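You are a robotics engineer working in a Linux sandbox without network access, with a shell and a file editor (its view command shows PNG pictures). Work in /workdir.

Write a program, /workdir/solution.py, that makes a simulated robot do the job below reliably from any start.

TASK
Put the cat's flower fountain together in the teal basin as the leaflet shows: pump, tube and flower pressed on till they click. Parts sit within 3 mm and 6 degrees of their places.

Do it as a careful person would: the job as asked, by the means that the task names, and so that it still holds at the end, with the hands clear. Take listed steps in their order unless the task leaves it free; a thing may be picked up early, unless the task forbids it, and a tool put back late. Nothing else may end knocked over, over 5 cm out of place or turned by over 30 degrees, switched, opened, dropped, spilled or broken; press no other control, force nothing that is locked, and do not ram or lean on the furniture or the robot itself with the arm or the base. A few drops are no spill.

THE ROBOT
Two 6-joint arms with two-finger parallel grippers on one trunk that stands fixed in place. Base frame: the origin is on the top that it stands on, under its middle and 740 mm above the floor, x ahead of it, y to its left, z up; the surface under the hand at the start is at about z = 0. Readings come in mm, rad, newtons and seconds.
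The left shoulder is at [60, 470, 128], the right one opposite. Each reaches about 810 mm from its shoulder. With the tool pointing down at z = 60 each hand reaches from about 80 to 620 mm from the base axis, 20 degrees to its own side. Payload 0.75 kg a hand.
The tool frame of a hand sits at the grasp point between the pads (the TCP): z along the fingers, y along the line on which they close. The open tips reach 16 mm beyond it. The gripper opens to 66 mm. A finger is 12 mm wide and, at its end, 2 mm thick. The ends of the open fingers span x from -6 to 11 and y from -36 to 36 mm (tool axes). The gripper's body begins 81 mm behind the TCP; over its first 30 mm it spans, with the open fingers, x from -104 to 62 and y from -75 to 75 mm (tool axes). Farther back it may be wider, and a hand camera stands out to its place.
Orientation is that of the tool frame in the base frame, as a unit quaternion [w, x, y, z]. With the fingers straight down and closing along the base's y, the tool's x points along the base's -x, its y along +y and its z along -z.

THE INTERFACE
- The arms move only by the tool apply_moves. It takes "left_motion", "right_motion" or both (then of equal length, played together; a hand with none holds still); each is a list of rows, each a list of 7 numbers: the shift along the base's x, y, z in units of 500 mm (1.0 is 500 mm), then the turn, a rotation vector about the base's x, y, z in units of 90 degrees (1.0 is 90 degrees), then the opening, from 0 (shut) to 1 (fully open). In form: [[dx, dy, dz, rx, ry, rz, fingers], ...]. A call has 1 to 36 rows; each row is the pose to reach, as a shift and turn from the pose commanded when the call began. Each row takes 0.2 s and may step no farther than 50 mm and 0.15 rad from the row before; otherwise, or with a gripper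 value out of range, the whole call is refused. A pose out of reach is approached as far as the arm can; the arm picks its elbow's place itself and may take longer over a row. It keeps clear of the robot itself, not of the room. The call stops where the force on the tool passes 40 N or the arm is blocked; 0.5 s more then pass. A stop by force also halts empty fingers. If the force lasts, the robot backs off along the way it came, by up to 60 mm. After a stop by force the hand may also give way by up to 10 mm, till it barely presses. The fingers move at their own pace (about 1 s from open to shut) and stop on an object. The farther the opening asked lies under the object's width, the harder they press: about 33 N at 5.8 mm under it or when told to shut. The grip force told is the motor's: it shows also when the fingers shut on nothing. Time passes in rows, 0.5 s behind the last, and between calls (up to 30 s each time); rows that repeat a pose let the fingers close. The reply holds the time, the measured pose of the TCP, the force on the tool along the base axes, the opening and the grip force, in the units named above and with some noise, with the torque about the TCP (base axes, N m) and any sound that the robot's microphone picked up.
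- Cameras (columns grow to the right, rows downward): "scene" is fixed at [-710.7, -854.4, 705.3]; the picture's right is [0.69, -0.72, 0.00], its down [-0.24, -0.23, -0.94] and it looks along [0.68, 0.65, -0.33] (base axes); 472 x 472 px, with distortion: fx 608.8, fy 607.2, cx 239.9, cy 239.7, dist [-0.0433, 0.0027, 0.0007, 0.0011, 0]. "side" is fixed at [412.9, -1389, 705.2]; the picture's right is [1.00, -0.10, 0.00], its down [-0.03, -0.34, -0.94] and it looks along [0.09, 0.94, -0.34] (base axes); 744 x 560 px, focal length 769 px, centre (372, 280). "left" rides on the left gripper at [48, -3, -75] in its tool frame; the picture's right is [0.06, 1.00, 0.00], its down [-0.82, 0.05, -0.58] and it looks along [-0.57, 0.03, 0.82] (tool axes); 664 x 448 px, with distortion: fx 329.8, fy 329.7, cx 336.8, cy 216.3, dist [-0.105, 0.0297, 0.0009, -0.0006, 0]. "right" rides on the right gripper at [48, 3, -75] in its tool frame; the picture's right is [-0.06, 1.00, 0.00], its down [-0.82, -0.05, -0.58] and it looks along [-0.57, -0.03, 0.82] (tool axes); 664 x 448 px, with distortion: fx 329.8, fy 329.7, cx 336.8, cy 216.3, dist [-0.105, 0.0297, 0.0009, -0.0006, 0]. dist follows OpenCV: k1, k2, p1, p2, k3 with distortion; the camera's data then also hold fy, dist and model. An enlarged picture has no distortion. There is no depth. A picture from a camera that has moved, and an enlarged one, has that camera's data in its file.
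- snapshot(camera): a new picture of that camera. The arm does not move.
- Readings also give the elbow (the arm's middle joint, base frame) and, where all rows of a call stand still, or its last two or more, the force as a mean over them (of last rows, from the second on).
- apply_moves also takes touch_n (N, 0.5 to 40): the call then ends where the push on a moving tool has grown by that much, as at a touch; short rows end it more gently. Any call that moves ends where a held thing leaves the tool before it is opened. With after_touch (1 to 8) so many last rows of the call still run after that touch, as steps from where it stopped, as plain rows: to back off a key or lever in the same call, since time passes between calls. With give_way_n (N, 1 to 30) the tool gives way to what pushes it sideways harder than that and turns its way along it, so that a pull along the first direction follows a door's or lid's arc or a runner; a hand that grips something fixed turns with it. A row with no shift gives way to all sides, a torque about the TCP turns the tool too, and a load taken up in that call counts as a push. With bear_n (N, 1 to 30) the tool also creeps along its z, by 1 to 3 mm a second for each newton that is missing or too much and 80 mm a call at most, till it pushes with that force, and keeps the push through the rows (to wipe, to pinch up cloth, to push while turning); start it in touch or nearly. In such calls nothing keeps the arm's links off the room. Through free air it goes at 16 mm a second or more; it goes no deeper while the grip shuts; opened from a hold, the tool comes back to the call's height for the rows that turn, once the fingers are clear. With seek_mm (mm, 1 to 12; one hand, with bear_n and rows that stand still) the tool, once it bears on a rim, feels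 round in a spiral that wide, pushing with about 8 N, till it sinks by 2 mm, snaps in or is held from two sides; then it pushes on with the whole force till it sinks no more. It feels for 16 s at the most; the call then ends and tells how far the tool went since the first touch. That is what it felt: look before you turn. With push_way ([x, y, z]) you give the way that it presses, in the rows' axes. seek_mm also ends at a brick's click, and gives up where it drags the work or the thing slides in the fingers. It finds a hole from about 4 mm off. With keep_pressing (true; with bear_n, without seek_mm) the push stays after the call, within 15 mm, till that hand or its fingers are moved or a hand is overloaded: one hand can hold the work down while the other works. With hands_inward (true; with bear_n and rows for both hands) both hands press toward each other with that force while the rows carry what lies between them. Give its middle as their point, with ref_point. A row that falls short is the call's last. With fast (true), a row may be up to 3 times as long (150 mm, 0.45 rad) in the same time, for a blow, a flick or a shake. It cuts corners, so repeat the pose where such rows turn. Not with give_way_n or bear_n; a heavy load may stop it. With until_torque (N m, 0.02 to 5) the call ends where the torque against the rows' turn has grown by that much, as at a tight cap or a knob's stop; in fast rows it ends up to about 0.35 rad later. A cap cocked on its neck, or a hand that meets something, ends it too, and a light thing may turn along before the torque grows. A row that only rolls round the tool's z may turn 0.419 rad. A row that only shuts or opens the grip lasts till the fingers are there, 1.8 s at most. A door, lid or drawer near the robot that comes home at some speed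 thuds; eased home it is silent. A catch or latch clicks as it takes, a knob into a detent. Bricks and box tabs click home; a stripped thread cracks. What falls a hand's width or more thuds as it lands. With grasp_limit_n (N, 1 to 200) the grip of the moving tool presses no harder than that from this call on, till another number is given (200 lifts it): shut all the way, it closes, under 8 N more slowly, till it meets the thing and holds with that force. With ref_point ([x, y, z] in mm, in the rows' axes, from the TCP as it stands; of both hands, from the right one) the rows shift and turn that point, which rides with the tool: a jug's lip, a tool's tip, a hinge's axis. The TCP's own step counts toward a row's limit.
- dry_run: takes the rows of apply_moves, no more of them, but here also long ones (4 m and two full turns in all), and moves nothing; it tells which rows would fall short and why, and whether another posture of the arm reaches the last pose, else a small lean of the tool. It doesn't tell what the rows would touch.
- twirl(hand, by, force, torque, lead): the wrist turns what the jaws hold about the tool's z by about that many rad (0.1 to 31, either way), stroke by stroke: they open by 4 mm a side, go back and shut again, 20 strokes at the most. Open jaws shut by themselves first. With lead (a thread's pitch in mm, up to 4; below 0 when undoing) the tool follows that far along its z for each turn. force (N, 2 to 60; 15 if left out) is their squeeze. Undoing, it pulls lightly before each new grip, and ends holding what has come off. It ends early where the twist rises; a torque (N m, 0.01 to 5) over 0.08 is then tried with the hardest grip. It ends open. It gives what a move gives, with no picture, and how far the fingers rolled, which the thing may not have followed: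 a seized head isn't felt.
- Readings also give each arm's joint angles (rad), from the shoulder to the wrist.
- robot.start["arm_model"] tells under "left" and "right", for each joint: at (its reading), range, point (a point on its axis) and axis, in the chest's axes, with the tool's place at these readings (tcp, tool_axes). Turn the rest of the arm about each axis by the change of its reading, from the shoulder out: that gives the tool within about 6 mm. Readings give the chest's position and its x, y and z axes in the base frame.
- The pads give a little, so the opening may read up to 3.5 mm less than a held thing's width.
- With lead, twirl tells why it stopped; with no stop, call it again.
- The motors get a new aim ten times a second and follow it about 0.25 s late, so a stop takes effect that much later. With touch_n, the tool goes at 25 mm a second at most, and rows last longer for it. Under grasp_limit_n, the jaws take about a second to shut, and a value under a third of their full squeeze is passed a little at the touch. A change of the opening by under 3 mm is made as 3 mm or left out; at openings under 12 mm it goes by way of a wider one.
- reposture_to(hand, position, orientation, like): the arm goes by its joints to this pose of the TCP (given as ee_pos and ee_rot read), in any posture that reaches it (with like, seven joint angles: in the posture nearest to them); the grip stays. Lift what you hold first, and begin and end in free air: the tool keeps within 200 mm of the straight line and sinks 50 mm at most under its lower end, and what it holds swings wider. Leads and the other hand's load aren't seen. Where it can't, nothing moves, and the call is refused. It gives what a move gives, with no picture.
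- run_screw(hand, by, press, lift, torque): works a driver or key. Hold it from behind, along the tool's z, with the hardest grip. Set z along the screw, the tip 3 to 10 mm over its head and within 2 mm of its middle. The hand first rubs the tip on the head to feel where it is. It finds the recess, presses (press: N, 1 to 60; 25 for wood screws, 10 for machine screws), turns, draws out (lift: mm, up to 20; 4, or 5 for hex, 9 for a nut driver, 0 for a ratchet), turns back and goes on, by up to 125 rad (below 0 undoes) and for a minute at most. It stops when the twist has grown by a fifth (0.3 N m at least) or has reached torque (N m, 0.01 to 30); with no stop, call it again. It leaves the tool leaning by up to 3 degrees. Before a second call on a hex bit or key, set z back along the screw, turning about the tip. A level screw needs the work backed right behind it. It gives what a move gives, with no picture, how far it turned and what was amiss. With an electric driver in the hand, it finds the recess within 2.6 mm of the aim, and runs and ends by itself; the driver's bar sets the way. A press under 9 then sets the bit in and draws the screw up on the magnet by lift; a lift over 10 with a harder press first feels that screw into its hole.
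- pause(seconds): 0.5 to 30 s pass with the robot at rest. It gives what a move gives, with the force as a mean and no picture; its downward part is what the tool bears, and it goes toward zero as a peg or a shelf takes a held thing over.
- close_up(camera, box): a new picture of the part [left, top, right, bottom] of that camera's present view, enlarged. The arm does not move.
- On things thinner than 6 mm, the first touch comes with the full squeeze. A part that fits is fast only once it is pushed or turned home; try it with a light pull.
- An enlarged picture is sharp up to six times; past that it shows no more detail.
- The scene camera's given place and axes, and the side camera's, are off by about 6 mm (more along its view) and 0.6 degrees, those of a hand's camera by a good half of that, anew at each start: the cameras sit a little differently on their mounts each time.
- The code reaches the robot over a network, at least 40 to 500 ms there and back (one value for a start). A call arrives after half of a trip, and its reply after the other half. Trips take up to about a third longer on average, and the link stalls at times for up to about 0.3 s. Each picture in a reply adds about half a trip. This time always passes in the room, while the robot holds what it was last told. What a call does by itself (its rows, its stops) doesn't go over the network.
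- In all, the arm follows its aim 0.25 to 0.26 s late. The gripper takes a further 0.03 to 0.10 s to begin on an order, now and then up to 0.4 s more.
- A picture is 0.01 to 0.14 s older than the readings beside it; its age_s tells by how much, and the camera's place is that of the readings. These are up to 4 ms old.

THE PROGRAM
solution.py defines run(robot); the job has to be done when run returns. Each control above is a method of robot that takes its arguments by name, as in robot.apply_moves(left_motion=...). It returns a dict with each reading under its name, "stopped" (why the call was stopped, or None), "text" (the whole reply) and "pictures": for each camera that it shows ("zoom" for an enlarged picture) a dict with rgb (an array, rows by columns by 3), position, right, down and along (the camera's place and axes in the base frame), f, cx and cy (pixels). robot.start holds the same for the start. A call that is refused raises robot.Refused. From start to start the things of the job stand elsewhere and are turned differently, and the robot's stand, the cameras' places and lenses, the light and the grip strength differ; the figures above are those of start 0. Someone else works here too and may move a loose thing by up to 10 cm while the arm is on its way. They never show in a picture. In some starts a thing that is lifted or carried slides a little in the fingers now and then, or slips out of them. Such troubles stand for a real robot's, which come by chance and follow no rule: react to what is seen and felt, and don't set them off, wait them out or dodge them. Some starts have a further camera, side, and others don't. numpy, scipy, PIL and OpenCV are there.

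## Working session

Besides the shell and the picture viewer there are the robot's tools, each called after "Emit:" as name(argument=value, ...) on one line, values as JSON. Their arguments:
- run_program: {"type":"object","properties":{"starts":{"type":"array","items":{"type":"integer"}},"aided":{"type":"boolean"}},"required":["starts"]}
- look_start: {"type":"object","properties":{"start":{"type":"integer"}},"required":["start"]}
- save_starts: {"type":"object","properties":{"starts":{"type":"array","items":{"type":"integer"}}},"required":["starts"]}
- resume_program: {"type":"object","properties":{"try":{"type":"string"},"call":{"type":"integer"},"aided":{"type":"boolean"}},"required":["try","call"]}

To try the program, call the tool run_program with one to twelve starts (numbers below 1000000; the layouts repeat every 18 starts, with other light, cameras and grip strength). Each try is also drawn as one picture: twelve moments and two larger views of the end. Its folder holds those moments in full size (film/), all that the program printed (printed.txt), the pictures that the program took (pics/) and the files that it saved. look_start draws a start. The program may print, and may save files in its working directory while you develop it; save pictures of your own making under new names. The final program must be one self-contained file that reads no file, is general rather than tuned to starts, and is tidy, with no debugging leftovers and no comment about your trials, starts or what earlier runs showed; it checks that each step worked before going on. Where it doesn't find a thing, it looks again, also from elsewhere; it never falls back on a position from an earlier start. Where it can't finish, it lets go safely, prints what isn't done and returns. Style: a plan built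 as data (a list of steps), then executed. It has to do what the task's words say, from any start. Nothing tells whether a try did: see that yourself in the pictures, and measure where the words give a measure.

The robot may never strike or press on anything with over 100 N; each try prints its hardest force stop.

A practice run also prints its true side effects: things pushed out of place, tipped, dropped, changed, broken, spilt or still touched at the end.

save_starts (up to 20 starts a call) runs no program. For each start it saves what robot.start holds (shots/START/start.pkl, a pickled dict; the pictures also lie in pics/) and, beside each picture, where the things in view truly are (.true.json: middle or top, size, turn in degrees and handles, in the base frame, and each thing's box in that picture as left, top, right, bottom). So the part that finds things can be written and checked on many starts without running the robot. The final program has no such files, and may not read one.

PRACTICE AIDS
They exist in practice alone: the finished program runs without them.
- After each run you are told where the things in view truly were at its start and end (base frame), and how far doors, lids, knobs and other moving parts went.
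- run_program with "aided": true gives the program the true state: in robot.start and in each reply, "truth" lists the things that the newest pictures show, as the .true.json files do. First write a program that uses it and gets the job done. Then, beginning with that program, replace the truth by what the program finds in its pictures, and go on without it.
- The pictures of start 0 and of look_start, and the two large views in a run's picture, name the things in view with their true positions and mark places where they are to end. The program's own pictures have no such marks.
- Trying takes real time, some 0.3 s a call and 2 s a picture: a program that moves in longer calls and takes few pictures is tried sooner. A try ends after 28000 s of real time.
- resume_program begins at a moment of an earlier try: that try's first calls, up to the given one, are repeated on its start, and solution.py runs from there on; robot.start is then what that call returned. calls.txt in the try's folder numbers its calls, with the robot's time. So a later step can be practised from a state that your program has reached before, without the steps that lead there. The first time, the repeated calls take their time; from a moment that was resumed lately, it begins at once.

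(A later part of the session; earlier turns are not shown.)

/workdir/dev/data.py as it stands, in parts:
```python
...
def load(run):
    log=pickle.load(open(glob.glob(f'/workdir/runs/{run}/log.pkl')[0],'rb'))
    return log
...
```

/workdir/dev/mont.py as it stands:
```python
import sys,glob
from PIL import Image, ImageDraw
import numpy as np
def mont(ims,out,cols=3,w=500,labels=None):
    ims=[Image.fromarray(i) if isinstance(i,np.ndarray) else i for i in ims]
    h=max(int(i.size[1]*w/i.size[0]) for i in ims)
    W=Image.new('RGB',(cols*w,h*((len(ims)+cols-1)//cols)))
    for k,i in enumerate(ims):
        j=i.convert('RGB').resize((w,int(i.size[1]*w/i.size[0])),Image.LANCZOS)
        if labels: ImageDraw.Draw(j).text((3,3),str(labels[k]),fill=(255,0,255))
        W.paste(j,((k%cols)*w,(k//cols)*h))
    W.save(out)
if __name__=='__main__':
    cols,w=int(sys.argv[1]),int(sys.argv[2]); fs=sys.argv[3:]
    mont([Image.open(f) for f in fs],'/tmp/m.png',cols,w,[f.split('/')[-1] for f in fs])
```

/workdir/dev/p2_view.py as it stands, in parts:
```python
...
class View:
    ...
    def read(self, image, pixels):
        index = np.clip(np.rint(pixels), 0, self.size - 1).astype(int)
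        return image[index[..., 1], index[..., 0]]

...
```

Emit:
run_program(starts=[106,107,108,109,110,111,112,113,114,115], aided=true)

```text
start 106: the program ran to its end; ended at 472 s after 310 calls; force stops 0; side effects: none; picture: runs/018_start106/film.png
truly, at the start (base frame, mm): fountain basin middle [212.0, 41.0, 39.0], turned -97.0 degrees; foam collar middle [237.0, 184.0, 19.0], turned -97.0 degrees; filter dish middle [345.0, 299.0, 18.0], turned -97.0 degrees; charcoal pod middle [123.0, -71.0, 15.0], turned -97.0 degrees; charcoal pod middle [198.0, -100.0, 15.0], turned -97.0 degrees; drinking disc middle [277.0, -241.0, 21.0], turned -97.0 degrees; fountain pump middle [153.0, 172.0, 30.0], turned -97.0 degrees; riser tube middle [173.0, 243.0, 42.0], turned -97.0 degrees; flower spout middle [123.0, -161.0, 24.0], turned -97.0 degrees; flower fountain board middle [254.0, 36.0, 12.0], turned -97.0 degrees; flower fountain leaflet middle [602.0, 409.0, 133.0], turned -94.0 degrees; green t-shirt middle [311.0, -452.0, 32.0], its own corners (two of the hem, then the upper outer ends) [[315.0, -531.0, 1.0], [307.0, -459.0, 1.0], [409.0, -403.0, 1.0], [234.0, -507.0, 1.0]], the middle of its top edge [333.0, -368.0, 5.0], 20% lying open
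truly, at the end (base frame, mm): fountain basin middle [211.0, 43.0, 39.0], turned -97.0 degrees; foam collar middle [211.0, 44.0, 34.0], turned -81.0 degrees; filter dish middle [211.0, 43.0, 64.0], turned -96.0 degrees; charcoal pod middle [216.0, 85.0, 64.0], turned -97.0 degrees; charcoal pod middle [206.0, -1.0, 64.0], turned -97.0 degrees; drinking disc middle [210.0, 44.0, 86.0], turned -96.0 degrees; fountain pump middle [211.0, 43.0, 38.0], turned -98.0 degrees; riser tube middle [211.0, 43.0, 80.0], turned -82.0 degrees; flower spout middle [211.0, 43.0, 119.0], turned -100.0 degrees; green t-shirt middle [311.0, -452.0, 32.0], its own corners (two of the hem, then the upper outer ends) [[315.0, -531.0, 1.0], [307.0, -459.0, 1.0], [409.0, -403.0, 1.0], [234.0, -507.0, 1.0]], the middle of its top edge [333.0, -368.0, 5.0], 20% lying open; flower fountain leaflet middle [602.0, 409.0, 133.0], turned -94.0 degrees; flower fountain board middle [253.0, 36.0, 12.0], turned -97.0 degrees
dish: the dish is no longer where it was
dish: the dish is no longer where it was

start 107: the program ran to its end; ended at 513 s after 293 calls; force stops 0; side effects: none; picture: runs/018_start107/film.png
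truly, at the start (base frame, mm): fountain basin middle [231.0, 47.0, 39.0], turned -94.0 degrees; foam collar middle [249.0, 191.0, 19.0], turned -94.0 degrees; filter dish middle [351.0, 311.0, 18.0], turned -94.0 degrees; charcoal pod middle [148.0, -69.0, 15.0], turned -94.0 degrees; charcoal pod middle [224.0, -95.0, 15.0], turned -94.0 degrees; drinking disc middle [310.0, -232.0, 21.0], turned -94.0 degrees; fountain pump middle [166.0, 175.0, 30.0], turned -94.0 degrees; riser tube middle [183.0, 247.0, 42.0], turned -94.0 degrees; flower spout middle [152.0, -159.0, 24.0], turned -94.0 degrees; flower fountain board middle [273.0, 44.0, 12.0], turned -94.0 degrees; flower fountain leaflet middle [583.0, 418.0, 133.0], turned -92.0 degrees; green t-shirt middle [311.0, -452.0, 32.0], its own corners (two of the hem, then the upper outer ends) [[315.0, -531.0, 1.0], [307.0, -459.0, 1.0], [409.0, -403.0, 1.0], [234.0, -507.0, 1.0]], the middle of its top edge [333.0, -368.0, 5.0], 20% lying open
truly, at the end (base frame, mm): fountain basin middle [230.0, 48.0, 39.0], turned -94.0 degrees; filter dish middle [230.0, 47.0, 64.0], turned -93.0 degrees; charcoal pod middle [228.0, 5.0, 64.0], turned -95.0 degrees; charcoal pod middle [232.0, 91.0, 64.0], turned -95.0 degrees; drinking disc middle [230.0, 49.0, 86.0], turned -94.0 degrees; fountain pump middle [230.0, 48.0, 38.0], turned -94.0 degrees; riser tube middle [230.0, 48.0, 80.0], turned -90.0 degrees; flower spout middle [230.0, 48.0, 119.0], turned -96.0 degrees; green t-shirt middle [311.0, -452.0, 32.0], its own corners (two of the hem, then the upper outer ends) [[315.0, -531.0, 1.0], [307.0, -459.0, 1.0], [409.0, -403.0, 1.0], [234.0, -507.0, 1.0]], the middle of its top edge [333.0, -368.0, 5.0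], 20% lying open; flower fountain leaflet middle [583.0, 418.0, 133.0], turned -92.0 degrees; flower fountain board middle [273.0, 44.0, 12.0], turned -94.0 degrees

start 108: the program ran to its end; ended at 428 s after 278 calls; force stops 0; side effects: none; picture: runs/018_start108/film.png
truly, at the start (base frame, mm): fountain basin middle [254.0, -19.0, 39.0], turned -94.0 degrees; foam collar middle [272.0, 125.0, 19.0], turned -94.0 degrees; filter dish middle [374.0, 245.0, 18.0], turned -94.0 degrees; charcoal pod middle [171.0, -135.0, 15.0], turned -94.0 degrees; charcoal pod middle [248.0, -161.0, 15.0], turned -94.0 degrees; drinking disc middle [334.0, -298.0, 21.0], turned -94.0 degrees; fountain pump middle [189.0, 108.0, 30.0], turned -94.0 degrees; riser tube middle [206.0, 180.0, 42.0], turned -94.0 degrees; flower spout middle [176.0, -226.0, 24.0], turned -94.0 degrees; flower fountain board middle [296.0, -22.0, 12.0], turned -94.0 degrees; green t-shirt middle [361.0, -502.0, 32.0], its own corners (two of the hem, then the upper outer ends) [[365.0, -581.0, 1.0], [357.0, -509.0, 1.0], [459.0, -453.0, 1.0], [284.0, -557.0, 1.0]], the middle of its top edge [383.0, -418.0, 5.0], 20% lying open; flower fountain leaflet middle [658.0, 369.0, 133.0], turned -90.0 degrees
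truly, at the end (base frame, mm): fountain basin middle [254.0, -19.0, 39.0], turned -94.0 degrees; foam collar middle [254.0, -19.0, 34.0], turned -79.0 degrees; filter dish middle [254.0, -20.0, 64.0], turned -92.0 degrees; charcoal pod middle [252.0, -62.0, 64.0], turned -95.0 degrees; charcoal pod middle [254.0, 23.0, 64.0], turned -95.0 degrees; drinking disc middle [253.0, -19.0, 86.0], turned -97.0 degrees; fountain pump middle [254.0, -19.0, 38.0], turned -95.0 degrees; riser tube middle [254.0, -19.0, 80.0], turned -91.0 degrees; flower spout middle [254.0, -19.0, 119.0], turned -96.0 degrees; green t-shirt middle [361.0, -502.0, 32.0], its own corners (two of the hem, then the upper outer ends) [[365.0, -581.0, 1.0], [357.0, -509.0, 1.0], [459.0, -453.0, 1.0], [284.0, -557.0, 1.0]], the middle of its top edge [383.0, -418.0, 5.0], 20% lying open; flower fountain leaflet middle [658.0, 369.0, 133.0], turned -90.0 degrees; flower fountain board middle [296.0, -22.0, 12.0], turned -94.0 degrees

start 109: the program ran to its end; ended at 420 s after 281 calls; force stops 0; side effects: none; picture: runs/018_start109/film.png
truly, at the start (base frame, mm): fountain basin middle [217.0, 13.0, 39.0], turned -88.0 degrees; foam collar middle [220.0, 158.0, 19.0], turned -88.0 degrees; filter dish middle [310.0, 288.0, 18.0], turned -88.0 degrees; charcoal pod middle [147.0, -111.0, 15.0], turned -88.0 degrees; charcoal pod middle [225.0, -129.0, 15.0], turned -88.0 degrees; drinking disc middle [325.0, -256.0, 21.0], turned -88.0 degrees; fountain pump middle [140.0, 133.0, 30.0], turned -88.0 degrees; riser tube middle [149.0, 206.0, 42.0], turned -88.0 degrees; flower spout middle [160.0, -201.0, 24.0], turned -88.0 degrees; flower fountain board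 middle [259.0, 14.0, 12.0], turned -88.0 degrees; resin cartridge middle [372.0, -155.0, -142.0], turned -90.0 degrees; flower fountain leaflet middle [558.0, 402.0, 133.0], turned -89.0 degrees; green t-shirt middle [311.0, -452.0, 32.0], its own corners (two of the hem, then the upper outer ends) [[315.0, -531.0, 1.0], [307.0, -459.0, 1.0], [409.0, -403.0, 1.0], [234.0, -507.0, 1.0]], the middle of its top edge [333.0, -368.0, 5.0], 20% lying open; filter housing middle [368.0, 392.0, -110.0], turned -90.0 degrees; filter base middle [316.0, 120.0, -141.0], turned -90.0 degrees
truly, at the end (base frame, mm): fountain basin middle [217.0, 13.0, 39.0], turned -88.0 degrees; foam collar middle [217.0, 13.0, 34.0], turned -89.0 degrees; filter dish middle [216.0, 13.0, 64.0], turned -89.0 degrees; charcoal pod middle [216.0, 57.0, 64.0], turned -89.0 degrees; charcoal pod middle [216.0, -30.0, 64.0], turned -89.0 degrees; drinking disc middle [217.0, 14.0, 86.0], turned -90.0 degrees; riser tube middle [217.0, 13.0, 80.0], turned -87.0 degrees; flower spout middle [217.0, 13.0, 119.0], turned -91.0 degrees; green t-shirt middle [311.0, -452.0, 32.0], its own corners (two of the hem, then the upper outer ends) [[315.0, -531.0, 1.0], [307.0, -459.0, 1.0], [409.0, -403.0, 1.0], [234.0, -507.0, 1.0]], the middle of its top edge [333.0, -368.0, 5.0], 20% lying open; flower fountain leaflet middle [558.0, 402.0, 133.0], turned -89.0 degrees; filter housing middle [368.0, 392.0, -110.0], turned -90.0 degrees; filter housing middle [368.0, 492.0, -110.0], turned -90.0 degrees; flower fountain board middle [259.0, 14.0, 12.0], turned -88.0 degrees; resin cartridge middle [372.0, -155.0, -142.0], turned -90.0 degrees
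truly, parts that move: brown carton back bottom flap turns from 90 (shut) to 0 (open) degrees: 0 at the start, 0 to 0 on the way, 0 at the end; brown carton left bottom flap turns from 90 (shut) to 0 (open) degrees: 0 at the start, 0 to 0 on the way, 0 at the end

start 110: the program ran to its end; ended at 531 s after 299 calls; force stops 0; side effects: none; picture: runs/018_start110/film.png
truly, at the start (base frame, mm): fountain basin middle [236.0, 54.0, 39.0], turned -95.0 degrees; foam collar middle [257.0, 198.0, 19.0], turned -95.0 degrees; filter dish middle [361.0, 316.0, 18.0], turned -95.0 degrees; charcoal pod middle [152.0, -60.0, 15.0], turned -95.0 degrees; charcoal pod middle [227.0, -88.0, 15.0], turned -95.0 degrees; drinking disc middle [311.0, -226.0, 21.0], turned -95.0 degrees; fountain pump middle [174.0, 182.0, 30.0], turned -95.0 degrees; riser tube middle [192.0, 254.0, 42.0], turned -95.0 degrees; flower spout middle [154.0, -151.0, 24.0], turned -95.0 degrees; flower fountain board middle [278.0, 50.0, 12.0], turned -95.0 degrees; flower fountain leaflet middle [589.0, 416.0, 133.0], turned -93.0 degrees
truly, at the end (base frame, mm): fountain basin middle [236.0, 54.0, 39.0], turned -95.0 degrees; foam collar middle [236.0, 54.0, 34.0], turned -82.0 degrees; filter dish middle [235.0, 54.0, 64.0], turned -95.0 degrees; charcoal pod middle [240.0, 96.0, 64.0], turned -95.0 degrees; charcoal pod middle [231.0, 10.0, 64.0], turned -94.0 degrees; drinking disc middle [236.0, 54.0, 86.0], turned -95.0 degrees; fountain pump middle [236.0, 54.0, 38.0], turned -98.0 degrees; riser tube middle [236.0, 54.0, 80.0], turned -88.0 degrees; flower spout middle [236.0, 54.0, 119.0], turned -96.0 degrees; green t-shirt middle [311.0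, -452.0, 32.0], its own corners (two of the hem, then the upper outer ends) [[315.0, -531.0, 1.0], [307.0, -459.0, 1.0], [409.0, -403.0, 1.0], [234.0, -507.0, 1.0]], the middle of its top edge [333.0, -368.0, 5.0], 20% lying open; flower fountain leaflet middle [589.0, 416.0, 133.0], turned -93.0 degrees; flower fountain board middle [278.0, 50.0, 12.0], turned -95.0 degrees

start 111: the program ran to its end; ended at 410 s after 273 calls; force stops 0; side effects: none; picture: runs/018_start111/film.png
truly, at the start (base frame, mm): fountain basin middle [274.0, -33.0, 39.0], turned -89.0 degrees; foam collar middle [279.0, 112.0, 19.0], turned -89.0 degrees; filter dish middle [370.0, 241.0, 18.0], turned -89.0 degrees; charcoal pod middle [202.0, -156.0, 15.0], turned -89.0 degrees; charcoal pod middle [280.0, -175.0, 15.0], turned -89.0 degrees; drinking disc middle [379.0, -303.0, 21.0], turned -89.0 degrees; fountain pump middle [198.0, 88.0, 30.0], turned -89.0 degrees; riser tube middle [208.0, 161.0, 42.0], turned -89.0 degrees; flower spout middle [215.0, -246.0, 24.0], turned -89.0 degrees; flower fountain board middle [316.0, -32.0, 12.0], turned -89.0 degrees; green t-shirt middle [361.0, -502.0, 32.0], its own corners (two of the hem, then the upper outer ends) [[365.0, -581.0, 1.0], [357.0, -509.0, 1.0], [459.0, -453.0, 1.0], [284.0, -557.0, 1.0]], the middle of its top edge [383.0, -418.0, 5.0], 20% lying open; resin cartridge middle [422.0, -205.0, -142.0], turned -90.0 degrees; filter base middle [366.0, 70.0, -141.0], turned -90.0 degrees; water purifier board middle [310.0, 70.0, -168.0], turned -90.0 degrees; filter housing middle [418.0, 342.0, -110.0], turned -90.0 degrees
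truly, at the end (base frame, mm): fountain basin middle [274.0, -33.0, 39.0], turned -89.0 degrees; foam collar middle [274.0, -33.0, 34.0], turned -92.0 degrees; filter dish middle [275.0, -34.0, 64.0], turned -90.0 degrees; charcoal pod middle [274.0, -78.0, 64.0], turned -89.0 degrees; charcoal pod middle [274.0, 10.0, 64.0], turned -89.0 degrees; drinking disc middle [274.0, -32.0, 86.0], turned -91.0 degrees; riser tube middle [274.0, -33.0, 80.0], turned -86.0 degrees; flower spout middle [274.0, -33.0, 119.0], turned -93.0 degrees; green t-shirt middle [361.0, -502.0, 32.0], its own corners (two of the hem, then the upper outer ends) [[365.0, -581.0, 1.0], [357.0, -509.0, 1.0], [459.0, -453.0, 1.0], [284.0, -557.0, 1.0]], the middle of its top edge [383.0, -418.0, 5.0], 20% lying open; filter housing middle [418.0, 342.0, -110.0], turned -90.0 degrees; flower fountain leaflet middle [662.0, 367.0, 133.0], turned -91.0 degrees; flower fountain board middle [316.0, -32.0, 12.0], turned -89.0 degrees; resin cartridge middle [422.0, -205.0, -142.0], turned -90.0 degrees
truly, parts that move: brown carton back bottom flap turns from 90 (shut) to 0 (open) degrees: 0 at the start, 0 to 0 on the way, 0 at the end; brown carton left bottom flap turns from 90 (shut) to 0 (open) degrees: 0 at the start, 0 to 0 on the way, 0 at the end

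start 112: the program ran to its end; ended at 444 s after 287 calls; force stops 0; side effects: none; picture: runs/018_start112/film.png
truly, at the start (base frame, mm): fountain basin middle [269.0, 17.0, 39.0], turned -96.0 degrees; foam collar middle [292.0, 161.0, 19.0], turned -96.0 degrees; filter dish middle [398.0, 277.0, 18.0], turned -96.0 degrees; charcoal pod middle [182.0, -96.0, 15.0], turned -96.0 degrees; charcoal pod middle [258.0, -124.0, 15.0], turned -96.0 degrees; drinking disc middle [339.0, -264.0, 21.0], turned -96.0 degrees; fountain pump middle [209.0, 147.0, 30.0], turned -96.0 degrees; riser tube middle [228.0, 218.0, 42.0], turned -96.0 degrees; flower spout middle [183.0, -187.0, 24.0], turned -96.0 degrees; flower fountain board middle [311.0, 13.0, 12.0], turned -96.0 degrees; sediment cartridge middle [330.0, -210.0, -142.0], turned -90.0 degrees; filter housing middle [418.0, 342.0, -110.0], turned -90.0 degrees; resin cartridge middle [422.0, -205.0, -142.0], turned -90.0 degrees; filter base middle [366.0, 70.0, -141.0], turned -90.0 degrees; flower fountain leaflet middle [651.0, 365.0, 133.0], turned -87.0 degrees; water purifier board middle [310.0, 70.0, -168.0], turned -90.0 degrees
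truly, at the end (base frame, mm): fountain basin middle [269.0, 17.0, 39.0], turned -96.0 degrees; foam collar middle [269.0, 17.0, 34.0], turned -81.0 degrees; filter dish middle [269.0, 16.0, 64.0], turned -97.0 degrees; charcoal pod middle [264.0, -26.0, 64.0], turned -94.0 degrees; charcoal pod middle [274.0, 59.0, 64.0], turned -97.0 degrees; drinking disc middle [269.0, 16.0, 86.0], turned -96.0 degrees; riser tube middle [269.0, 17.0, 80.0], turned -98.0 degrees; flower spout middle [269.0, 17.0, 119.0], turned -97.0 degrees; green t-shirt middle [361.0, -502.0, 32.0], its own corners (two of the hem, then the upper outer ends) [[365.0, -581.0, 1.0], [357.0, -509.0, 1.0], [459.0, -453.0, 1.0], [284.0, -557.0, 1.0]], the middle of its top edge [383.0, -418.0, 5.0], 20% lying open; filter housing middle [418.0, 342.0, -110.0], turned -90.0 degrees; flower fountain leaflet middle [651.0, 365.0, 133.0], turned -87.0 degrees; sediment cartridge middle [330.0, -210.0, -142.0], turned -90.0 degrees; resin cartridge middle [422.0, -205.0, -142.0], turned -90.0 degrees; flower fountain board middle [311.0, 13.0, 12.0], turned -96.0 degrees
truly, parts that move: brown carton back bottom flap turns from 90 (shut) to 0 (open) degrees: 0 at the start, 0 to 0 on the way, 0 at the end; brown carton left bottom flap turns from 90 (shut) to 0 (open) degrees: 0 at the start, 0 to 0 on the way, 0 at the end
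pod: the pod is no longer where it was
pod: the pod is no longer where it was

start 113: the program ran to its end; ended at 424 s after 300 calls; force stops 0; side effects: none; picture: runs/018_start113/film.png
truly, at the start (base frame, mm): fountain basin middle [271.0, 17.0, 39.0], turned -97.0 degrees; foam collar middle [294.0, 160.0, 19.0], turned -97.0 degrees; filter dish middle [401.0, 276.0, 18.0], turned -97.0 degrees; charcoal pod middle [183.0, -96.0, 15.0], turned -97.0 degrees; charcoal pod middle [259.0, -125.0, 15.0], turned -97.0 degrees; drinking disc middle [339.0, -265.0, 21.0], turned -97.0 degrees; fountain pump middle [211.0, 147.0, 30.0], turned -97.0 degrees; riser tube middle [230.0, 218.0, 42.0], turned -97.0 degrees; flower spout middle [184.0, -186.0, 24.0], turned -97.0 degrees; flower fountain board middle [312.0, 12.0, 12.0], turned -97.0 degrees; resin cartridge middle [422.0, -205.0, -142.0], turned -90.0 degrees; flower fountain leaflet middle [635.0, 360.0, 133.0], turned -86.0 degrees; filter base middle [366.0, 70.0, -141.0], turned -90.0 degrees; green t-shirt middle [361.0, -502.0, 32.0], its own corners (two of the hem, then the upper outer ends) [[365.0, -581.0, 1.0], [357.0, -509.0, 1.0], [459.0, -453.0, 1.0], [284.0, -557.0, 1.0]], the middle of its top edge [383.0, -418.0, 5.0], 20% lying open; water purifier board middle [310.0, 70.0, -168.0], turned -90.0 degrees
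truly, at the end (base frame, mm): fountain basin middle [270.0, 17.0, 39.0], turned -97.0 degrees; foam collar middle [270.0, 18.0, 34.0], turned -79.0 degrees; filter dish middle [270.0, 16.0, 64.0], turned -98.0 degrees; charcoal pod middle [276.0, 60.0, 64.0], turned -103.0 degrees; charcoal pod middle [264.0, -25.0, 64.0], turned -98.0 degrees; drinking disc middle [270.0, 18.0, 86.0], turned -96.0 degrees; fountain pump middle [270.0, 17.0, 38.0], turned -97.0 degrees; riser tube middle [270.0, 17.0, 80.0], turned -96.0 degrees; flower spout middle [270.0, 17.0, 119.0], turned -98.0 degrees; green t-shirt middle [361.0, -502.0, 32.0], its own corners (two of the hem, then the upper outer ends) [[365.0, -581.0, 1.0], [357.0, -509.0, 1.0], [459.0, -453.0, 1.0], [284.0, -557.0, 1.0]], the middle of its top edge [383.0, -418.0, 5.0], 20% lying open; flower fountain leaflet middle [635.0, 360.0, 133.0], turned -86.0 degrees; resin cartridge middle [422.0, -205.0, -142.0], turned -90.0 degrees; flower fountain board middle [312.0, 12.0, 12.0], turned -97.0 degrees
truly, parts that move: brown carton back bottom flap turns from 90 (shut) to 0 (open) degrees: 0 at the start, 0 to 0 on the way, 0 at the end; brown carton front bottom flap turns from 90 (shut) to 0 (open) degrees: 0 at the start, 0 to 0 on the way, 0 at the end; brown carton left bottom flap turns from 90 (shut) to 0 (open) degrees: 0 at the start, 0 to 0 on the way, 0 at the end

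start 114: the program ran to its end; ended at 483 s after 278 calls; force stops 0; side effects: none; picture: runs/018_start114/film.png
truly, at the start (base frame, mm): fountain basin middle [226.0, 13.0, 39.0], turned -91.0 degrees; foam collar middle [235.0, 158.0, 19.0], turned -91.0 degrees; filter dish middle [329.0, 284.0, 18.0], turned -91.0 degrees; charcoal pod middle [151.0, -108.0, 15.0], turned -91.0 degrees; charcoal pod middle [229.0, -129.0, 15.0], turned -91.0 degrees; drinking disc middle [323.0, -260.0, 21.0], turned -91.0 degrees; fountain pump middle [153.0, 136.0, 30.0], turned -91.0 degrees; riser tube middle [165.0, 209.0, 42.0], turned -91.0 degrees; flower spout middle [161.0, -198.0, 24.0], turned -91.0 degrees; flower fountain board middle [268.0, 13.0, 12.0], turned -91.0 degrees; green t-shirt middle [311.0, -452.0, 32.0], its own corners (two of the hem, then the upper outer ends) [[315.0, -531.0, 1.0], [307.0, -459.0, 1.0], [409.0, -403.0, 1.0], [234.0, -507.0, 1.0]], the middle of its top edge [333.0, -368.0, 5.0], 20% lying open; flower fountain leaflet middle [578.0, 410.0, 133.0], turned -88.0 degrees
truly, at the end (base frame, mm): fountain basin middle [226.0, 13.0, 39.0], turned -91.0 degrees; foam collar middle [225.0, 14.0, 34.0], turned -92.0 degrees; filter dish middle [226.0, 12.0, 64.0], turned -92.0 degrees; charcoal pod middle [226.0, 56.0, 64.0], turned -92.0 degrees; charcoal pod middle [225.0, -30.0, 64.0], turned -93.0 degrees; drinking disc middle [225.0, 13.0, 86.0], turned -91.0 degrees; fountain pump middle [226.0, 13.0, 38.0], turned -92.0 degrees; riser tube middle [226.0, 13.0, 80.0], turned -90.0 degrees; flower spout middle [226.0, 13.0, 119.0], turned -89.0 degrees; green t-shirt middle [311.0, -452.0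, 32.0], its own corners (two of the hem, then the upper outer ends) [[315.0, -531.0, 1.0], [307.0, -459.0, 1.0], [409.0, -403.0, 1.0], [234.0, -507.0, 1.0]], the middle of its top edge [333.0, -368.0, 5.0], 20% lying open; flower fountain leaflet middle [578.0, 410.0, 133.0], turned -88.0 degrees; flower fountain board middle [268.0, 13.0, 12.0], turned -91.0 degrees

start 115: the program ran to its end; ended at 439 s after 310 calls; force stops 0; side effects: none; picture: runs/018_start115/film.png
truly, at the start (base frame, mm): fountain basin middle [267.0, 14.0, 39.0], turned -99.0 degrees; foam collar middle [298.0, 156.0, 19.0], turned -99.0 degrees; filter dish middle [411.0, 266.0, 18.0], turned -99.0 degrees; charcoal pod middle [174.0, -94.0, 15.0], turned -99.0 degrees; charcoal pod middle [248.0, -127.0, 15.0], turned -99.0 degrees; drinking disc middle [321.0, -271.0, 21.0], turned -99.0 degrees; fountain pump middle [214.0, 147.0, 30.0], turned -99.0 degrees; riser tube middle [237.0, 217.0, 42.0], turned -99.0 degrees; flower spout middle [170.0, -185.0, 24.0], turned -99.0 degrees; flower fountain board middle [309.0, 7.0, 12.0], turned -99.0 degrees; filter base middle [366.0, 70.0, -141.0], turned -90.0 degrees; flower fountain leaflet middle [648.0, 366.0, 133.0], turned -91.0 degrees; water purifier board middle [310.0, 70.0, -168.0], turned -90.0 degrees; resin cartridge middle [422.0, -205.0, -142.0], turned -90.0 degrees; green t-shirt middle [361.0, -502.0, 32.0], its own corners (two of the hem, then the upper outer ends) [[365.0, -581.0, 1.0], [357.0, -509.0, 1.0], [459.0, -453.0, 1.0], [284.0, -557.0, 1.0]], the middle of its top edge [383.0, -418.0, 5.0], 20% lying open
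truly, at the end (base frame, mm): fountain basin middle [267.0, 14.0, 39.0], turned -99.0 degrees; foam collar middle [267.0, 14.0, 34.0], turned -80.0 degrees; filter dish middle [266.0, 13.0, 64.0], turned -101.0 degrees; charcoal pod middle [258.0, -29.0, 64.0], turned -100.0 degrees; charcoal pod middle [274.0, 56.0, 64.0], turned -98.0 degrees; drinking disc middle [267.0, 13.0, 86.0], turned -98.0 degrees; fountain pump middle [267.0, 14.0, 38.0], turned -100.0 degrees; riser tube middle [267.0, 14.0, 80.0], turned -100.0 degrees; flower spout middle [267.0, 14.0, 119.0], turned -97.0 degrees; green t-shirt middle [361.0, -502.0, 32.0], its own corners (two of the hem, then the upper outer ends) [[365.0, -581.0, 1.0], [357.0, -509.0, 1.0], [459.0, -453.0, 1.0], [284.0, -557.0, 1.0]], the middle of its top edge [383.0, -418.0, 5.0], 20% lying open; flower fountain leaflet middle [648.0, 366.0, 133.0], turned -91.0 degrees; resin cartridge middle [422.0, -205.0, -142.0], turned -90.0 degrees; flower fountain board middle [309.0, 7.0, 12.0], turned -99.0 degrees
truly, parts that move: brown carton back bottom flap turns from 90 (shut) to 0 (open) degrees: 0 at the start, 0 to 0 on the way, 0 at the end; brown carton front bottom flap turns from 90 (shut) to 0 (open) degrees: 0 at the start, 0 to 0 on the way, 0 at the end; brown carton left bottom flap turns from 90 (shut) to 0 (open) degrees: 0 at the start, 0 to 0 on the way, 0 at the end
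collar: stopped in row 2 (left hand): the held thing left the tool; the commanded pose is now the measured one
```

```bash
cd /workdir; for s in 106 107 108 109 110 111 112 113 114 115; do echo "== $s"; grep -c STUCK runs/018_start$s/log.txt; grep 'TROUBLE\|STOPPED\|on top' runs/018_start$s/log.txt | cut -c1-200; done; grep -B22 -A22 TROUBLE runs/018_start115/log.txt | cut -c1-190
```

```text
== 106
0
 78 STOPPED stopped in row 3 (left hand): the held thing left the tool; the commanded pose is now the measured one
138 on top [ 0.5  0.3 -1.7] tilt [-0.2  0.4  0.2] F [ 1.4 -0.1  3.1] w 0.0
151 TROUBLE dish the dish is no longer where it was [([107.0, 168.0, -21.0], [8.0, 28.0], 0)]
157 TROUBLE dish the dish is no longer where it was [([107.0, 168.0, -21.0], [8.0, 28.0], 0)]
== 107
0
 71 STOPPED stopped in row 4 (left hand): the held thing left the tool; the commanded pose is now the measured one
== 108
0
 68 STOPPED stopped in row 4 (left hand): the held thing left the tool; the commanded pose is now the measured one
== 109
0
== 110
0
 78 STOPPED stopped in row 6 (left hand): the held thing left the tool; the commanded pose is now the measured one
== 111
0
 70 STOPPED stopped in row 2 (left hand): the held thing left the tool; the commanded pose is now the measured one
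== 112
0
183 TROUBLE pod the pod is no longer where it was [([-50.0, -159.0, -24.0], [8.0, 22.0], 0), ([6.0, 42.0, 25.0], [57.0, 71.0], 0)]
189 TROUBLE pod the pod is no longer where it was [([-50.0, -159.0, -24.0], [8.0, 22.0], 0), ([6.0, 42.0, 25.0], [57.0, 71.0], 0)]
== 113
0
 85 STOPPED stopped in row 4 (left hand): the held thing left the tool; the commanded pose is now the measured one
== 114
0
 76 STOPPED stopped in row 2 (left hand): the held thing left the tool; the commanded pose is now the measured one
== 115
0
 84 STOPPED stopped in row 2 (left hand): the held thing left the tool; the commanded pose is now the measured one
 84 TROUBLE collar stopped in row 2 (left hand): the held thing left the tool; the commanded pose is now the measured one [([0.0, 1.0, 7.0], [30.0, 62.0], 9)]
 58 press 16 sunk 0.3 [-0.5  1.6 19.2]
 59 SOUND heard snap
 59 press 20 sunk 1.2 [ 0.7  1.8 24.6]
 63   [33] stack score 0.79 seen 1679 moved [-0.5 -0.3  0.3] turned [-0.1 -0.0  0.0] 
 64   [34] inspect score 0.94 seen 390 moved [ 0.1 -0.1 -0.4] turned [ 0.0 -0.0 -0.0] near 0.94 wide 0.94
 64 CONFIRM pump (array([ 0.1, -0.1, -0.4]), 'tilt 0.0') [([0.0, 0.0, -1.0], [16.0, 60.0], 0)]
 64 pick collar yaw -80 of -65 open 66 room 19
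 68   [35] see collar score 0.83 seen 639 moved [-0.2 -3.4 -1.5] turned [-0.4  0.0  0.0] 
 70   [36] see collar score 0.82 seen 659 moved [-0.3  1.0 -0.1] turned [-0.4  0.1  0.0] 
 70 above [-0.2  0.3 27.2]
 72   [37] see collar score 0.83 seen 708 moved [0.3 0.2 0.2] turned [-0.5  0.1  0.0] 
 72 down [ 1.2  0.2 -0.0]
 73 gripped 53.1 0.6
 77   [38] part score 0.89 seen 662 moved [ 0.4 -0.8  1.0] turned [-1.1 -0.9 -0.0] near 0.89 wide 0.89
 77   [39] stack score 0.76 seen 1357 moved [-0.3 -0.4 -0.2] turned [-0.0  0.1  0.0] 
 79   [40] part score 0.87 seen 660 moved [-0.4 -0.1  0.2] turned [ 0.1 -0.1 -0.3] near 0.87 wide 0.87
 79   [41] stack score 0.83 seen 1487 moved [0.1 0.2 0.1] turned [ 0.0 -0.1  0.0] 
 82   [42] part score 0.88 seen 661 moved [0.2 0.3 0.1] turned [ 0.1 -0.1 -0.3] near 0.88 wide 0.88
 82   [43] stack score 0.86 seen 1215 moved [0.2 0.2 0.1] turned [ 0.0 -0.0  0.0] 
 82 over [-0.5  0.2  4.6] tilt 0.4 [([0.0, 1.0, 23.0], [50.0, 73.0], 1)]
 83 lower 14 [-1.0  0.1 14.6] tilt [0.2 0.3 0.0] F [-1.0  1.0  2.0] w 53.4
 84 STOPPED stopped in row 2 (left hand): the held thing left the tool; the commanded pose is now the measured one
 84 TROUBLE collar stopped in row 2 (left hand): the held thing left the tool; the commanded pose is now the measured one [([0.0, 1.0, 7.0], [30.0, 62.0], 9)]
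 97   [44] stack score 0.73 seen 2682 moved [ 1.5 -3.8  1.5] turned [-0.2 -0.2  0.0] 
 98   [45] spot collar score 0.86 seen 683 moved [ 0.5 -0.1 -0.3] turned [-0.4 -1.3  0.1] trust 0.81 at [298.0 158.0   9.0]
 98 pick collar yaw -80 of -65 open 66 room 14
101   [46] see collar score 0.82 seen 626 moved [ 0.0  0.5 -2.8] turned [-0.2  0.1  0.0] 
103   [47] see collar score 0.82 seen 646 moved [0.0 0.9 0.2] turned [-0.3  0.2  0.0] 
103 above [ 0.8 -1.0 24.3]
105   [48] see collar score 0.85 seen 713 moved [0.1 0.4 0.1] turned [-0.4  0.3  0.0] 
105 down [ 0.6 -1.6  0.0]
106 gripped 53.6 2.0
110   [49] part score 0.82 seen 660 moved [-0.2  0.6  2.0] turned [-0.1 -1.1  1.8] near 0.82 wide 0.82
110   [50] stack score 0.76 seen 1311 moved [-1.1  3.1 -1.7] turned [ 0.2  0.2 -0.0] 
112   [51] part score 0.84 seen 656 moved [ 0.1 -0.5  0.1] turned [-0.3 -0.3 -0.3] near 0.84 wide 0.84
112   [52] stack score 0.84 seen 1432 moved [0.1 0.2 0.3] turned [-0.0 -0.0  0.0] 
115   [53] part score 0.81 seen 653 moved [-0.1  0.3  0.2] turned [ 0.3 -0.1 -0.9] near 0.81 wide 0.81
115   [54] stack score 0.85 seen 1170 moved [-0.1  0.1 -0.0] turned [-0.0 -0.0  0.0] 
115 over [-0.5 -0.1  4.9] tilt 0.5 [([0.0, 0.0, 22.0], [50.0, 72.0], 0)]
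116 lower 14 [-0.5  0.0 13.4] tilt [0.4 0.2 0.2] F [-0.2 -0.1  1.2] w 53.4
117 lower -2 [-0.3 -0.3 -0.4] tilt [0.5 0.1 0.3] F [-0.1  0.6  2.3] w 53.1
120   [55] stack score 0.77 seen 2031 moved [-0.2 -0.0  0.1] turned [ 0.1 -0.1  0.0] 
121   [56] inspect score 0.90 seen 642 moved [-0.2 -0.1  0.2] turned [-0.4 -0.1  0.0] near 0.90 wide 0.90
121 CONFIRM collar (array([-0.2, -0.1,  0.2]), 'tilt 0.4') [([0.0, 0.0, -5.0], [23.0, 45.0], 0)]
121 pick tube yaw -65 of -65 open 43 room 82
```

```bash
cd /workdir && for s in 106 107 108 110 111 113 114; do echo "== $s"; grep -B5 -A4 STOPPED runs/018_start$s/log.txt | grep -v '   \[' | cut -c1-170; done; cd dev; python3 - <<'E'
import data
for s in (107,115):
    log = data.load('018_start%d'%s) if True else None
    for i,(name,kw,r) in enumerate(log):
        if r.get('stopped'):
            for j in range(i-2,i+6):
                n,k,q = log[j]
                rows = k.get('left_motion')
                print(s,j,n,len(rows) if rows else '', rows and [round(x,3) for x in rows[-1]], q.get('left_ee_pos'), q.get('left_width'), q.get('left_finger_force'), q.get('left_contact_force'), q.get('heard'), q.get('time_s'))
E
```

```text
== 106
 75 above [ 0.4 -1.0 27.9]
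 77 down [ 1.5 -1.8  0.1]
 78 STOPPED stopped in row 3 (left hand): the held thing left the tool; the commanded pose is now the measured one
 78 gripped 52.0 0.3
== 107
 68 above [-0.0  0.4 24.6]
 70 down [-0.4 -0.6 -0.1]
 71 STOPPED stopped in row 4 (left hand): the held thing left the tool; the commanded pose is now the measured one
 71 gripped 52.8 0.9
== 108
 65 above [ 0.6 -0.2 26.7]
 67 down [-0.9 -1.2  0.2]
 68 STOPPED stopped in row 4 (left hand): the held thing left the tool; the commanded pose is now the measured one
 68 gripped 52.9 1.3
== 110
 73 above [-1.4  1.9 26.2]
 75 above [ 1.0 -0.1 25.2]
 77 down [ 0.9 -0.3 -0.1]
 78 STOPPED stopped in row 6 (left hand): the held thing left the tool; the commanded pose is now the measured one
 78 gripped 53.1 0.2
== 111
 67 above [ 0.3  1.5 25.3]
 69 down [0.8 0.9 0.7]
 70 STOPPED stopped in row 2 (left hand): the held thing left the tool; the commanded pose is now the measured one
 70 gripped 52.8 0.0
== 113
 80 down [ 2.7 -0.7 -0.5]
 82 above [-0.5  0.4 24.8]
 84 down [ 0.4 -0.0 -0.1]
 85 STOPPED stopped in row 4 (left hand): the held thing left the tool; the commanded pose is now the measured one
 85 gripped 52.2 1.2
== 114
 73 above [ 1.1 -0.2 27.5]
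 75 down [1.1 1.0 1.2]
 76 STOPPED stopped in row 2 (left hand): the held thing left the tool; the commanded pose is now the measured one
 76 gripped 50.4 2.5
107 69 apply_moves 5 [0.0, 0.0, -0.049, 0.0, -0.0, -0.0, 1.0] [246.8, 186.6, 36.3] 65.6 0.1 [0.4, 0.2, 1.7] None 118.5
107 70 snapshot  None None None None None None None
107 71 apply_moves 6 [0.0, 0.0, 0.0, 0.0, 0.0, 0.0, 0.803] [245.9, 186.1, 36.0] 52.8 0.9 [-0.2, -0.9, 1.7] None 120.7
107 72 apply_moves 7 [0.0, 0.0, 0.209, 0.0, -0.0, 0.0, 0.803] [246.1, 186.7, 132.3] 52.8 0.7 [-0.1, -0.1, -2.5] None 122.9
107 73 apply_moves 5 [-0.037, -0.284, -0.03, 0.006, 0.005, 0.001, 0.803] [230.2, 48.4, 121.3] 52.8 0.7 [-0.3, 2.6, -0.5] None 124.7
107 74 apply_moves 1 [0.0, 0.0, 0.0, 0.0, -0.0, 0.0, 0.803] [230.7, 47.5, 121.6] 52.8 0.7 [-1.4, 3.0, -0.9] None 125.7
107 75 snapshot  None None None None None None None
107 76 apply_moves 7 [-0.001, -0.001, -0.07, -0.003, 0.011, 0.001, 0.803] [232.0, 43.6, 92.9] 52.8 0.6 [0.8, 0.0, 0.9] None 129.0
115 82 snapshot  None None None None None None None
115 83 apply_moves 4 [0.0, 0.0, -0.027, -0.0, -0.0, -0.0, 0.803] [271.0, 23.0, 58.2] 53.4 1.1 [0.5, 1.3, 2.0] None 112.5
115 84 apply_moves 5 [0.0, 0.0, -0.032, 0.0, -0.0, 0.0, 0.803] [271.5, 22.8, 54.2] 53.6 0.9 [0.8, 0.2, 1.7] None 113.1
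115 85 apply_moves 11 [0.0, 0.0, 0.302, 0.0, 0.0, 0.0, 0.803] [272.2, 19.5, 195.8] 53.1 0.4 [0.2, 0.8, -2.1] None 115.9
115 86 apply_moves 5 [0.056, 0.278, -0.03, -0.028, -0.003, -0.16, 0.803] [301.9, 157.8, 190.2] 53.1 0.4 [1.7, -3.2, 0.2] None 117.5
115 87 apply_moves 5 [0.0, 0.0, -0.29, 0.0, -0.0, 0.0, 0.803] [300.3, 160.2, 53.5] 53.1 0.9 [0.4, 0.2, 0.9] None 119.0
115 88 apply_moves 6 [0.0, 0.0, -0.014, 0.0, 0.0, -0.0, 0.803] [303.2, 160.6, 47.2] 53.1 0.7 [0.2, -1.5, 1.1] None 120.8
115 89 apply_moves 6 [-0.008, 0.002, -0.018, 0.009, 0.002, -0.005, 0.803] [298.4, 162.5, 37.8] 53.1 0.9 [0.4, -0.6, 1.5] None 122.5
```

```bash
cd /workdir && python3 - <<'E'
import re,glob
import numpy as np
for run in sorted(glob.glob('runs/01[678]_*')):
    L=open(run+'/log.txt').read().split('\n')
    kind=None; out=[]; n=0
    for l in L:
        m=re.search(r' pick (\w+)',l)
        if m: kind=m.group(1)
        if 'gripped' in l: n=0
        m=re.search(r'\] part score (\S+) seen (\d+) moved \[(.*?)\] turned \[(.*?)\]',l)
        if m:
            n+=1
            mv=np.array(m.group(3).split(),float); tn=np.array(m.group(4).split(),float)
            if kind in('dish','disc') and n==1:
                if np.hypot(*tn[:2])>3.5: out.append((l[:3],kind,n,m.group(1),mv.tolist(),tn.tolist()))
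            elif np.linalg.norm(mv)>3 or np.hypot(*tn[:2])>3: out.append((l[:3],kind,n,m.group(1),mv.tolist(),tn.tolist()))
    print(run)
    for o in out[:8]: print('   ',*o)
E
```

```text
runs/016_start100
    114 tube 1 0.72 [1.8, -3.3, 0.2] [-2.9, -1.7, 0.0]
    566 pod 1 0.75 [1.5, -0.7, 1.8] [0.6, -6.2, -0.2]
    584 pod 7 0.71 [-0.0, -0.1, -0.9] [1.6, 3.2, 0.1]
    615 pod 1 0.75 [-0.8, 0.1, 2.2] [-3.6, 6.7, 0.2]
runs/016_start101
    120 tube 1 0.78 [1.4, -2.8, 0.4] [-2.7, -1.6, -0.0]
runs/016_start102
    114 tube 1 0.70 [3.3, -3.2, 0.3] [-3.6, -3.5, -0.0]
runs/016_start103
    115 tube 1 0.79 [2.8, -4.5, 0.9] [-4.3, -2.9, -0.0]
runs/017_start0
    101 tube 1 0.76 [1.9, -4.9, 1.7] [-3.4, -1.7, -0.0]
runs/017_start100
    108 tube 1 0.76 [2.0, -2.6, 0.9] [-2.8, -2.1, -0.0]
runs/017_start104
    107 tube 1 0.84 [1.9, -4.2, 1.6] [-3.2, -1.4, -0.0]
runs/017_start105
    132 tube 1 0.78 [3.3, -5.3, 1.8] [-5.1, -3.0, -0.0]
runs/018_start106
    109 tube 1 0.83 [3.1, -5.5, 0.7] [-4.8, -3.4, -0.0]
    137 tube 7 0.79 [-0.2, 0.5, 3.0] [0.2, -0.0, 0.0]
runs/018_start107
    116 tube 1 0.84 [2.2, -2.6, 1.0] [-2.5, -2.2, -0.0]
runs/018_start108
     98 tube 1 0.77 [1.7, -4.9, 0.9] [-4.8, -1.9, 0.0]
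runs/018_start109
    112 tube 1 0.65 [2.4, -5.2, -0.2] [-4.6, -1.8, -0.0]
runs/018_start110
     82 collar 1 0.78 [-0.2, -0.1, -7.0] [-1.9, -0.0, -0.3]
    114 tube 1 0.91 [1.5, -2.7, 0.5] [-3.2, -1.5, -0.0]
runs/018_start111
    103 tube 1 0.84 [2.0, -3.9, 0.7] [-3.4, -1.9, 0.0]
runs/018_start112
    104 tube 1 0.78 [2.6, -3.8, 1.0] [-4.1, -2.4, -0.0]
runs/018_start113
    117 tube 1 0.81 [1.7, -4.8, 0.5] [-4.4, -1.6, 0.0]
runs/018_start114
    106 tube 1 0.90 [1.0, -4.2, 1.4] [-3.1, -1.2, -0.0]
runs/018_start115
    138 tube 1 0.87 [2.9, -4.3, 1.5] [-4.1, -3.2, 0.0]
    208 pod 3 0.60 [0.8, 2.0, -1.0] [3.8, 0.0, -0.0]
    231 pod 1 0.60 [1.4, 1.9, -0.5] [5.8, -2.3, -0.0]
```

```bash
cd /workdir && python3 - <<'E'
import re,glob
import numpy as np
for run in sorted(glob.glob('runs/01[678]_*')):
    L=open(run+'/log.txt').read().split('\n')
    kind=None; out=[]; n=0
    for l in L:
        m=re.search(r' pick (\w+)',l)
        if m: kind=m.group(1)
        if 'gripped' in l: n=0
        m=re.search(r'\] part score (\S+) seen (\d+) moved \[(.*?)\] turned \[(.*?)\]',l)
        if m:
            n+=1
            mv=np.array(m.group(3).split(),float); tn=np.array(m.group(4).split(),float)
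            if n==1 and len(out)<8: out.append('%s %4.1f %4.1f|%3.1f'%(kind[:3],np.hypot(*mv[:2]),mv[2],np.hypot(*tn[:2])))
    print(run[5:].ljust(13),' '.join(out))
E
grep -h '"heard"\|thud' -r runs/01[5678]*/log.txt | sort | uniq -c | head; grep -h SOUND runs/01[5678]*/log.txt | awk '{$1="";print}' | sort | uniq -c
```

```text
016_start100  pum  0.4  0.9|0.8 col  0.8  1.5|1.2 tub  3.8  0.2|3.4 dis  2.1  1.3|0.9 pod  0.5  0.3|0.2 pod  0.3  0.4|0.2 pod  1.1  0.4|0.3 pod  0.8  0.9|0.6
016_start101  pum  1.2  0.5|0.9 col  0.4  0.8|1.4 tub  3.1  0.4|3.1 dis  0.6  0.9|1.4 pod  1.0  0.4|0.9 pod  0.9  0.9|0.3 dis  2.6  1.7|0.6 flo  2.0  0.8|0.7
016_start102  pum  0.7  0.9|1.7 col  0.8  0.9|1.1 tub  4.6  0.3|5.0 dis  1.7  2.1|0.9 pod  0.4  0.3|0.3 pod  0.4 -0.1|0.5 dis  0.3  1.0|1.1 flo  1.2 -0.1|0.5
016_start103  pum  0.9  0.8|1.1 col  0.9  0.6|1.6 tub  5.3  0.9|5.2 dis  0.4  0.1|1.1 pod  0.5  1.0|1.0 pod  0.4  0.2|0.9 dis  3.7  1.5|0.4 flo  1.1  0.1|1.3
017_start0    pum  0.4  0.8|0.5 col  0.9  0.5|1.1 tub  5.3  1.7|3.8 dis  1.3  0.3|0.8 pod  0.3  1.7|2.9 pod  0.3  0.3|0.2 dis  1.0  1.9|1.4 flo  0.1 -0.6|2.1
017_start100  pum  0.7  0.9|0.9 col  0.6  0.6|1.1 tub  3.3  0.9|3.5 dis  2.3  0.8|0.5 pod  1.1  0.7|0.4 pod  0.6 -0.0|0.5 dis  0.1  1.9|0.1 flo  0.5 -0.0|0.9
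017_start104  pum  0.8  0.5|0.9 col  0.5  0.7|0.8 tub  4.6  1.6|3.5 dis  1.3  2.4|0.5 pod  0.9  0.7|0.4 pod  1.1  0.9|0.4 dis  1.5  1.2|1.0 flo  1.2 -0.6|0.5
017_start105  pum  0.4  0.6|0.1 col  0.4  2.0|1.1 tub  6.2  1.8|5.9 dis  0.5  1.0|0.6 pod  1.2  1.1|0.7 pod  0.9 -1.9|0.2 dis  1.9  0.9|0.9 flo  0.6  0.1|0.6
018_start106  pum  0.0  0.5|0.5 col  0.7  0.7|1.0 tub  6.3  0.7|5.9 dis  1.9  1.0|1.4 pod  1.0  0.3|0.5 pod  1.2  1.2|0.8 dis  1.5  1.2|0.4 flo  1.6 -0.3|1.7
018_start107  pum  0.9  0.6|0.8 col  0.2 -0.1|0.9 tub  3.4  1.0|3.3 dis  0.4  1.1|1.3 pod  1.0  0.6|0.2 pod  1.4  0.5|0.5 dis  1.2  3.5|1.1 flo  1.0 -0.4|0.3
018_start108  pum  0.9  1.6|0.8 col  0.4  1.4|1.0 tub  5.2  0.9|5.2 dis  1.8  0.5|0.7 pod  0.8  0.2|0.5 pod  0.9  0.5|0.4 dis  0.7 -1.9|1.2 flo  0.7  0.3|0.6
018_start109  pum  1.0  1.0|0.9 col  1.0  1.7|1.3 tub  5.7 -0.2|4.9 dis  1.3  1.2|0.6 pod  0.9  0.8|0.7 pod  0.5  0.1|0.1 dis  1.5  3.0|0.7 flo  0.2 -0.0|1.0
018_start110  pum  0.8  0.4|0.6 col  0.2 -7.0|1.9 tub  3.1  0.5|3.5 dis  0.9  1.3|0.4 pod  1.5  0.5|1.3 pod  1.3  0.9|0.6 dis  3.0 -0.2|1.4 flo  0.8 -0.1|0.8
018_start111  pum  0.5  0.3|0.3 col  0.2  1.1|0.7 tub  4.4  0.7|3.9 dis  0.9  1.3|0.7 pod  0.6  0.2|0.5 pod  0.7  0.5|0.4 dis  2.7  1.6|1.1 flo  0.6 -0.6|0.6
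018_start112  pum  0.4  0.4|0.8 col  0.1  1.6|1.4 tub  4.6  1.0|4.8 dis  1.0  1.7|0.8 pod  0.2  0.9|0.6 pod  0.3  1.1|0.4 dis  1.6  1.2|0.9 flo  0.8  0.0|1.1
018_start113  pum  0.6 -0.3|0.6 col  0.4  2.0|1.2 tub  5.1  0.5|4.7 dis  1.9  2.1|1.0 pod  1.2 -0.8|0.3 pod  0.9  0.2|0.4 dis  1.3  2.1|1.5 flo  0.8 -0.1|0.2
018_start114  pum  1.0  1.2|0.6 col  0.7  0.5|1.1 tub  4.3  1.4|3.3 dis  1.5  1.1|1.0 pod  0.5  0.6|0.4 pod  1.0  0.5|1.0 dis  0.8  0.6|0.9 flo  0.5 -0.4|0.4
018_start115  pum  0.5  0.3|0.2 col  0.9  1.0|1.4 col  0.6  2.0|1.1 tub  5.2  1.5|5.2 dis  1.2  1.5|0.9 pod  0.3  1.7|2.5 pod  2.4 -0.5|6.2 dis  3.9  0.7|1.8
     64  SOUND heard snap
```

```bash
cd /workdir && grep -B14 -A12 'on top' runs/018_start106/log.txt | cut -c1-170; ls runs/018_start115 | head -5; python3 dev/mont.py 3 500 runs/018_start115/d042_part.jpg runs/018_start110/d0{36,37,38,39}_*.jpg runs/018_start115/d044_stack.jpg
```

```text
120 press 8 sunk 0.2 [ 1.5  0.7 12.3]
121 press 12 sunk 0.2 [ 1.0  1.3 16.3]
122 press 16 sunk 0.4 [ 1.8  1.2 19.1]
123 press 20 sunk 2.7 [ 0.8  0.6 20.7]
124 press 24 sunk 9.6 [ 1.4  0.0 20.6]
128   [61] stack score 0.74 seen 2440 moved [-0.4  0.1  0.5] turned [ 0.5  0.4 -0.0] 
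129   [62] inspect score 0.93 seen 461 moved [-0.0  0.4  1.5] turned [-0.2 -0.1  0.0] near 0.93 wide 0.93
129 CONFIRM tube (array([-0.0,  0.4,  1.5]), 'tilt 0.3') [([1.0, 0.0, 43.0], [48.0, 116.0], 0)]
131   [63] part score 0.77 seen 221 moved [0.1 0.2 0.6] turned [-0.0 -0.1  0.0] near 0.77 wide 0.77
131   [64] stack score 0.77 seen 2057 moved [ 0.1 -0.0 -0.2] turned [-0.4 -0.3 -0.0] 
135   [65] part score 0.82 seen 171 moved [0.3 0.3 2.5] turned [ 0.0 -0.2  0.0] near 0.65 wide 0.82
135   [66] stack score 0.77 seen 1945 moved [ 0.3 -0.2 -0.2] turned [-0.1 -0.2 -0.0] 
137   [67] part score 0.79 seen 182 moved [-0.2  0.5  3.0] turned [ 0.2 -0.0  0.0] near 0.65 wide 0.79
137   [68] stack score 0.77 seen 1980 moved [-0.3  0.2  0.5] turned [-0.0  0.0 -0.0] 
138 on top [ 0.5  0.3 -1.7] tilt [-0.2  0.4  0.2] F [ 1.4 -0.1  3.1] w 0.0
139 press 4 sunk 0.4 [ 0.7 -1.6  6.7]
140 press 8 sunk 0.6 [ 0.3 -1.0 10.7]
141 press 12 sunk 0.7 [ 1.1 -0.2 15.3]
142 press 16 sunk 0.7 [ 1.7 -1.8 16.2]
143 press 20 sunk 0.9 [ 0.5 -1.5 20.2]
144 SOUND heard snap
144 press 24 sunk 2.2 [ 0.8 -1.6 22.5]
146 pick dish yaw -70 of -70 open 54 room 119
149   [69] see dish score 0.85 seen 1658 moved [-5.4  0.6 -0.6] turned [-0.3 -0.0 -1.0] 
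151   [70] see dish score 0.08 seen 1472 moved [-4.1  1.2 -0.1] turned [ 0.7 -0.3 -2.3] 
151 TROUBLE dish the dish is no longer where it was [([107.0, 168.0, -21.0], [8.0, 28.0], 0)]
153 pick dish yaw -70 of -70 open 54 room 117
calls.txt
d001_stack.jpg
d002_spot_pump.jpg
d003_spot_dish.jpg
d004_spot_collar.jpg
```

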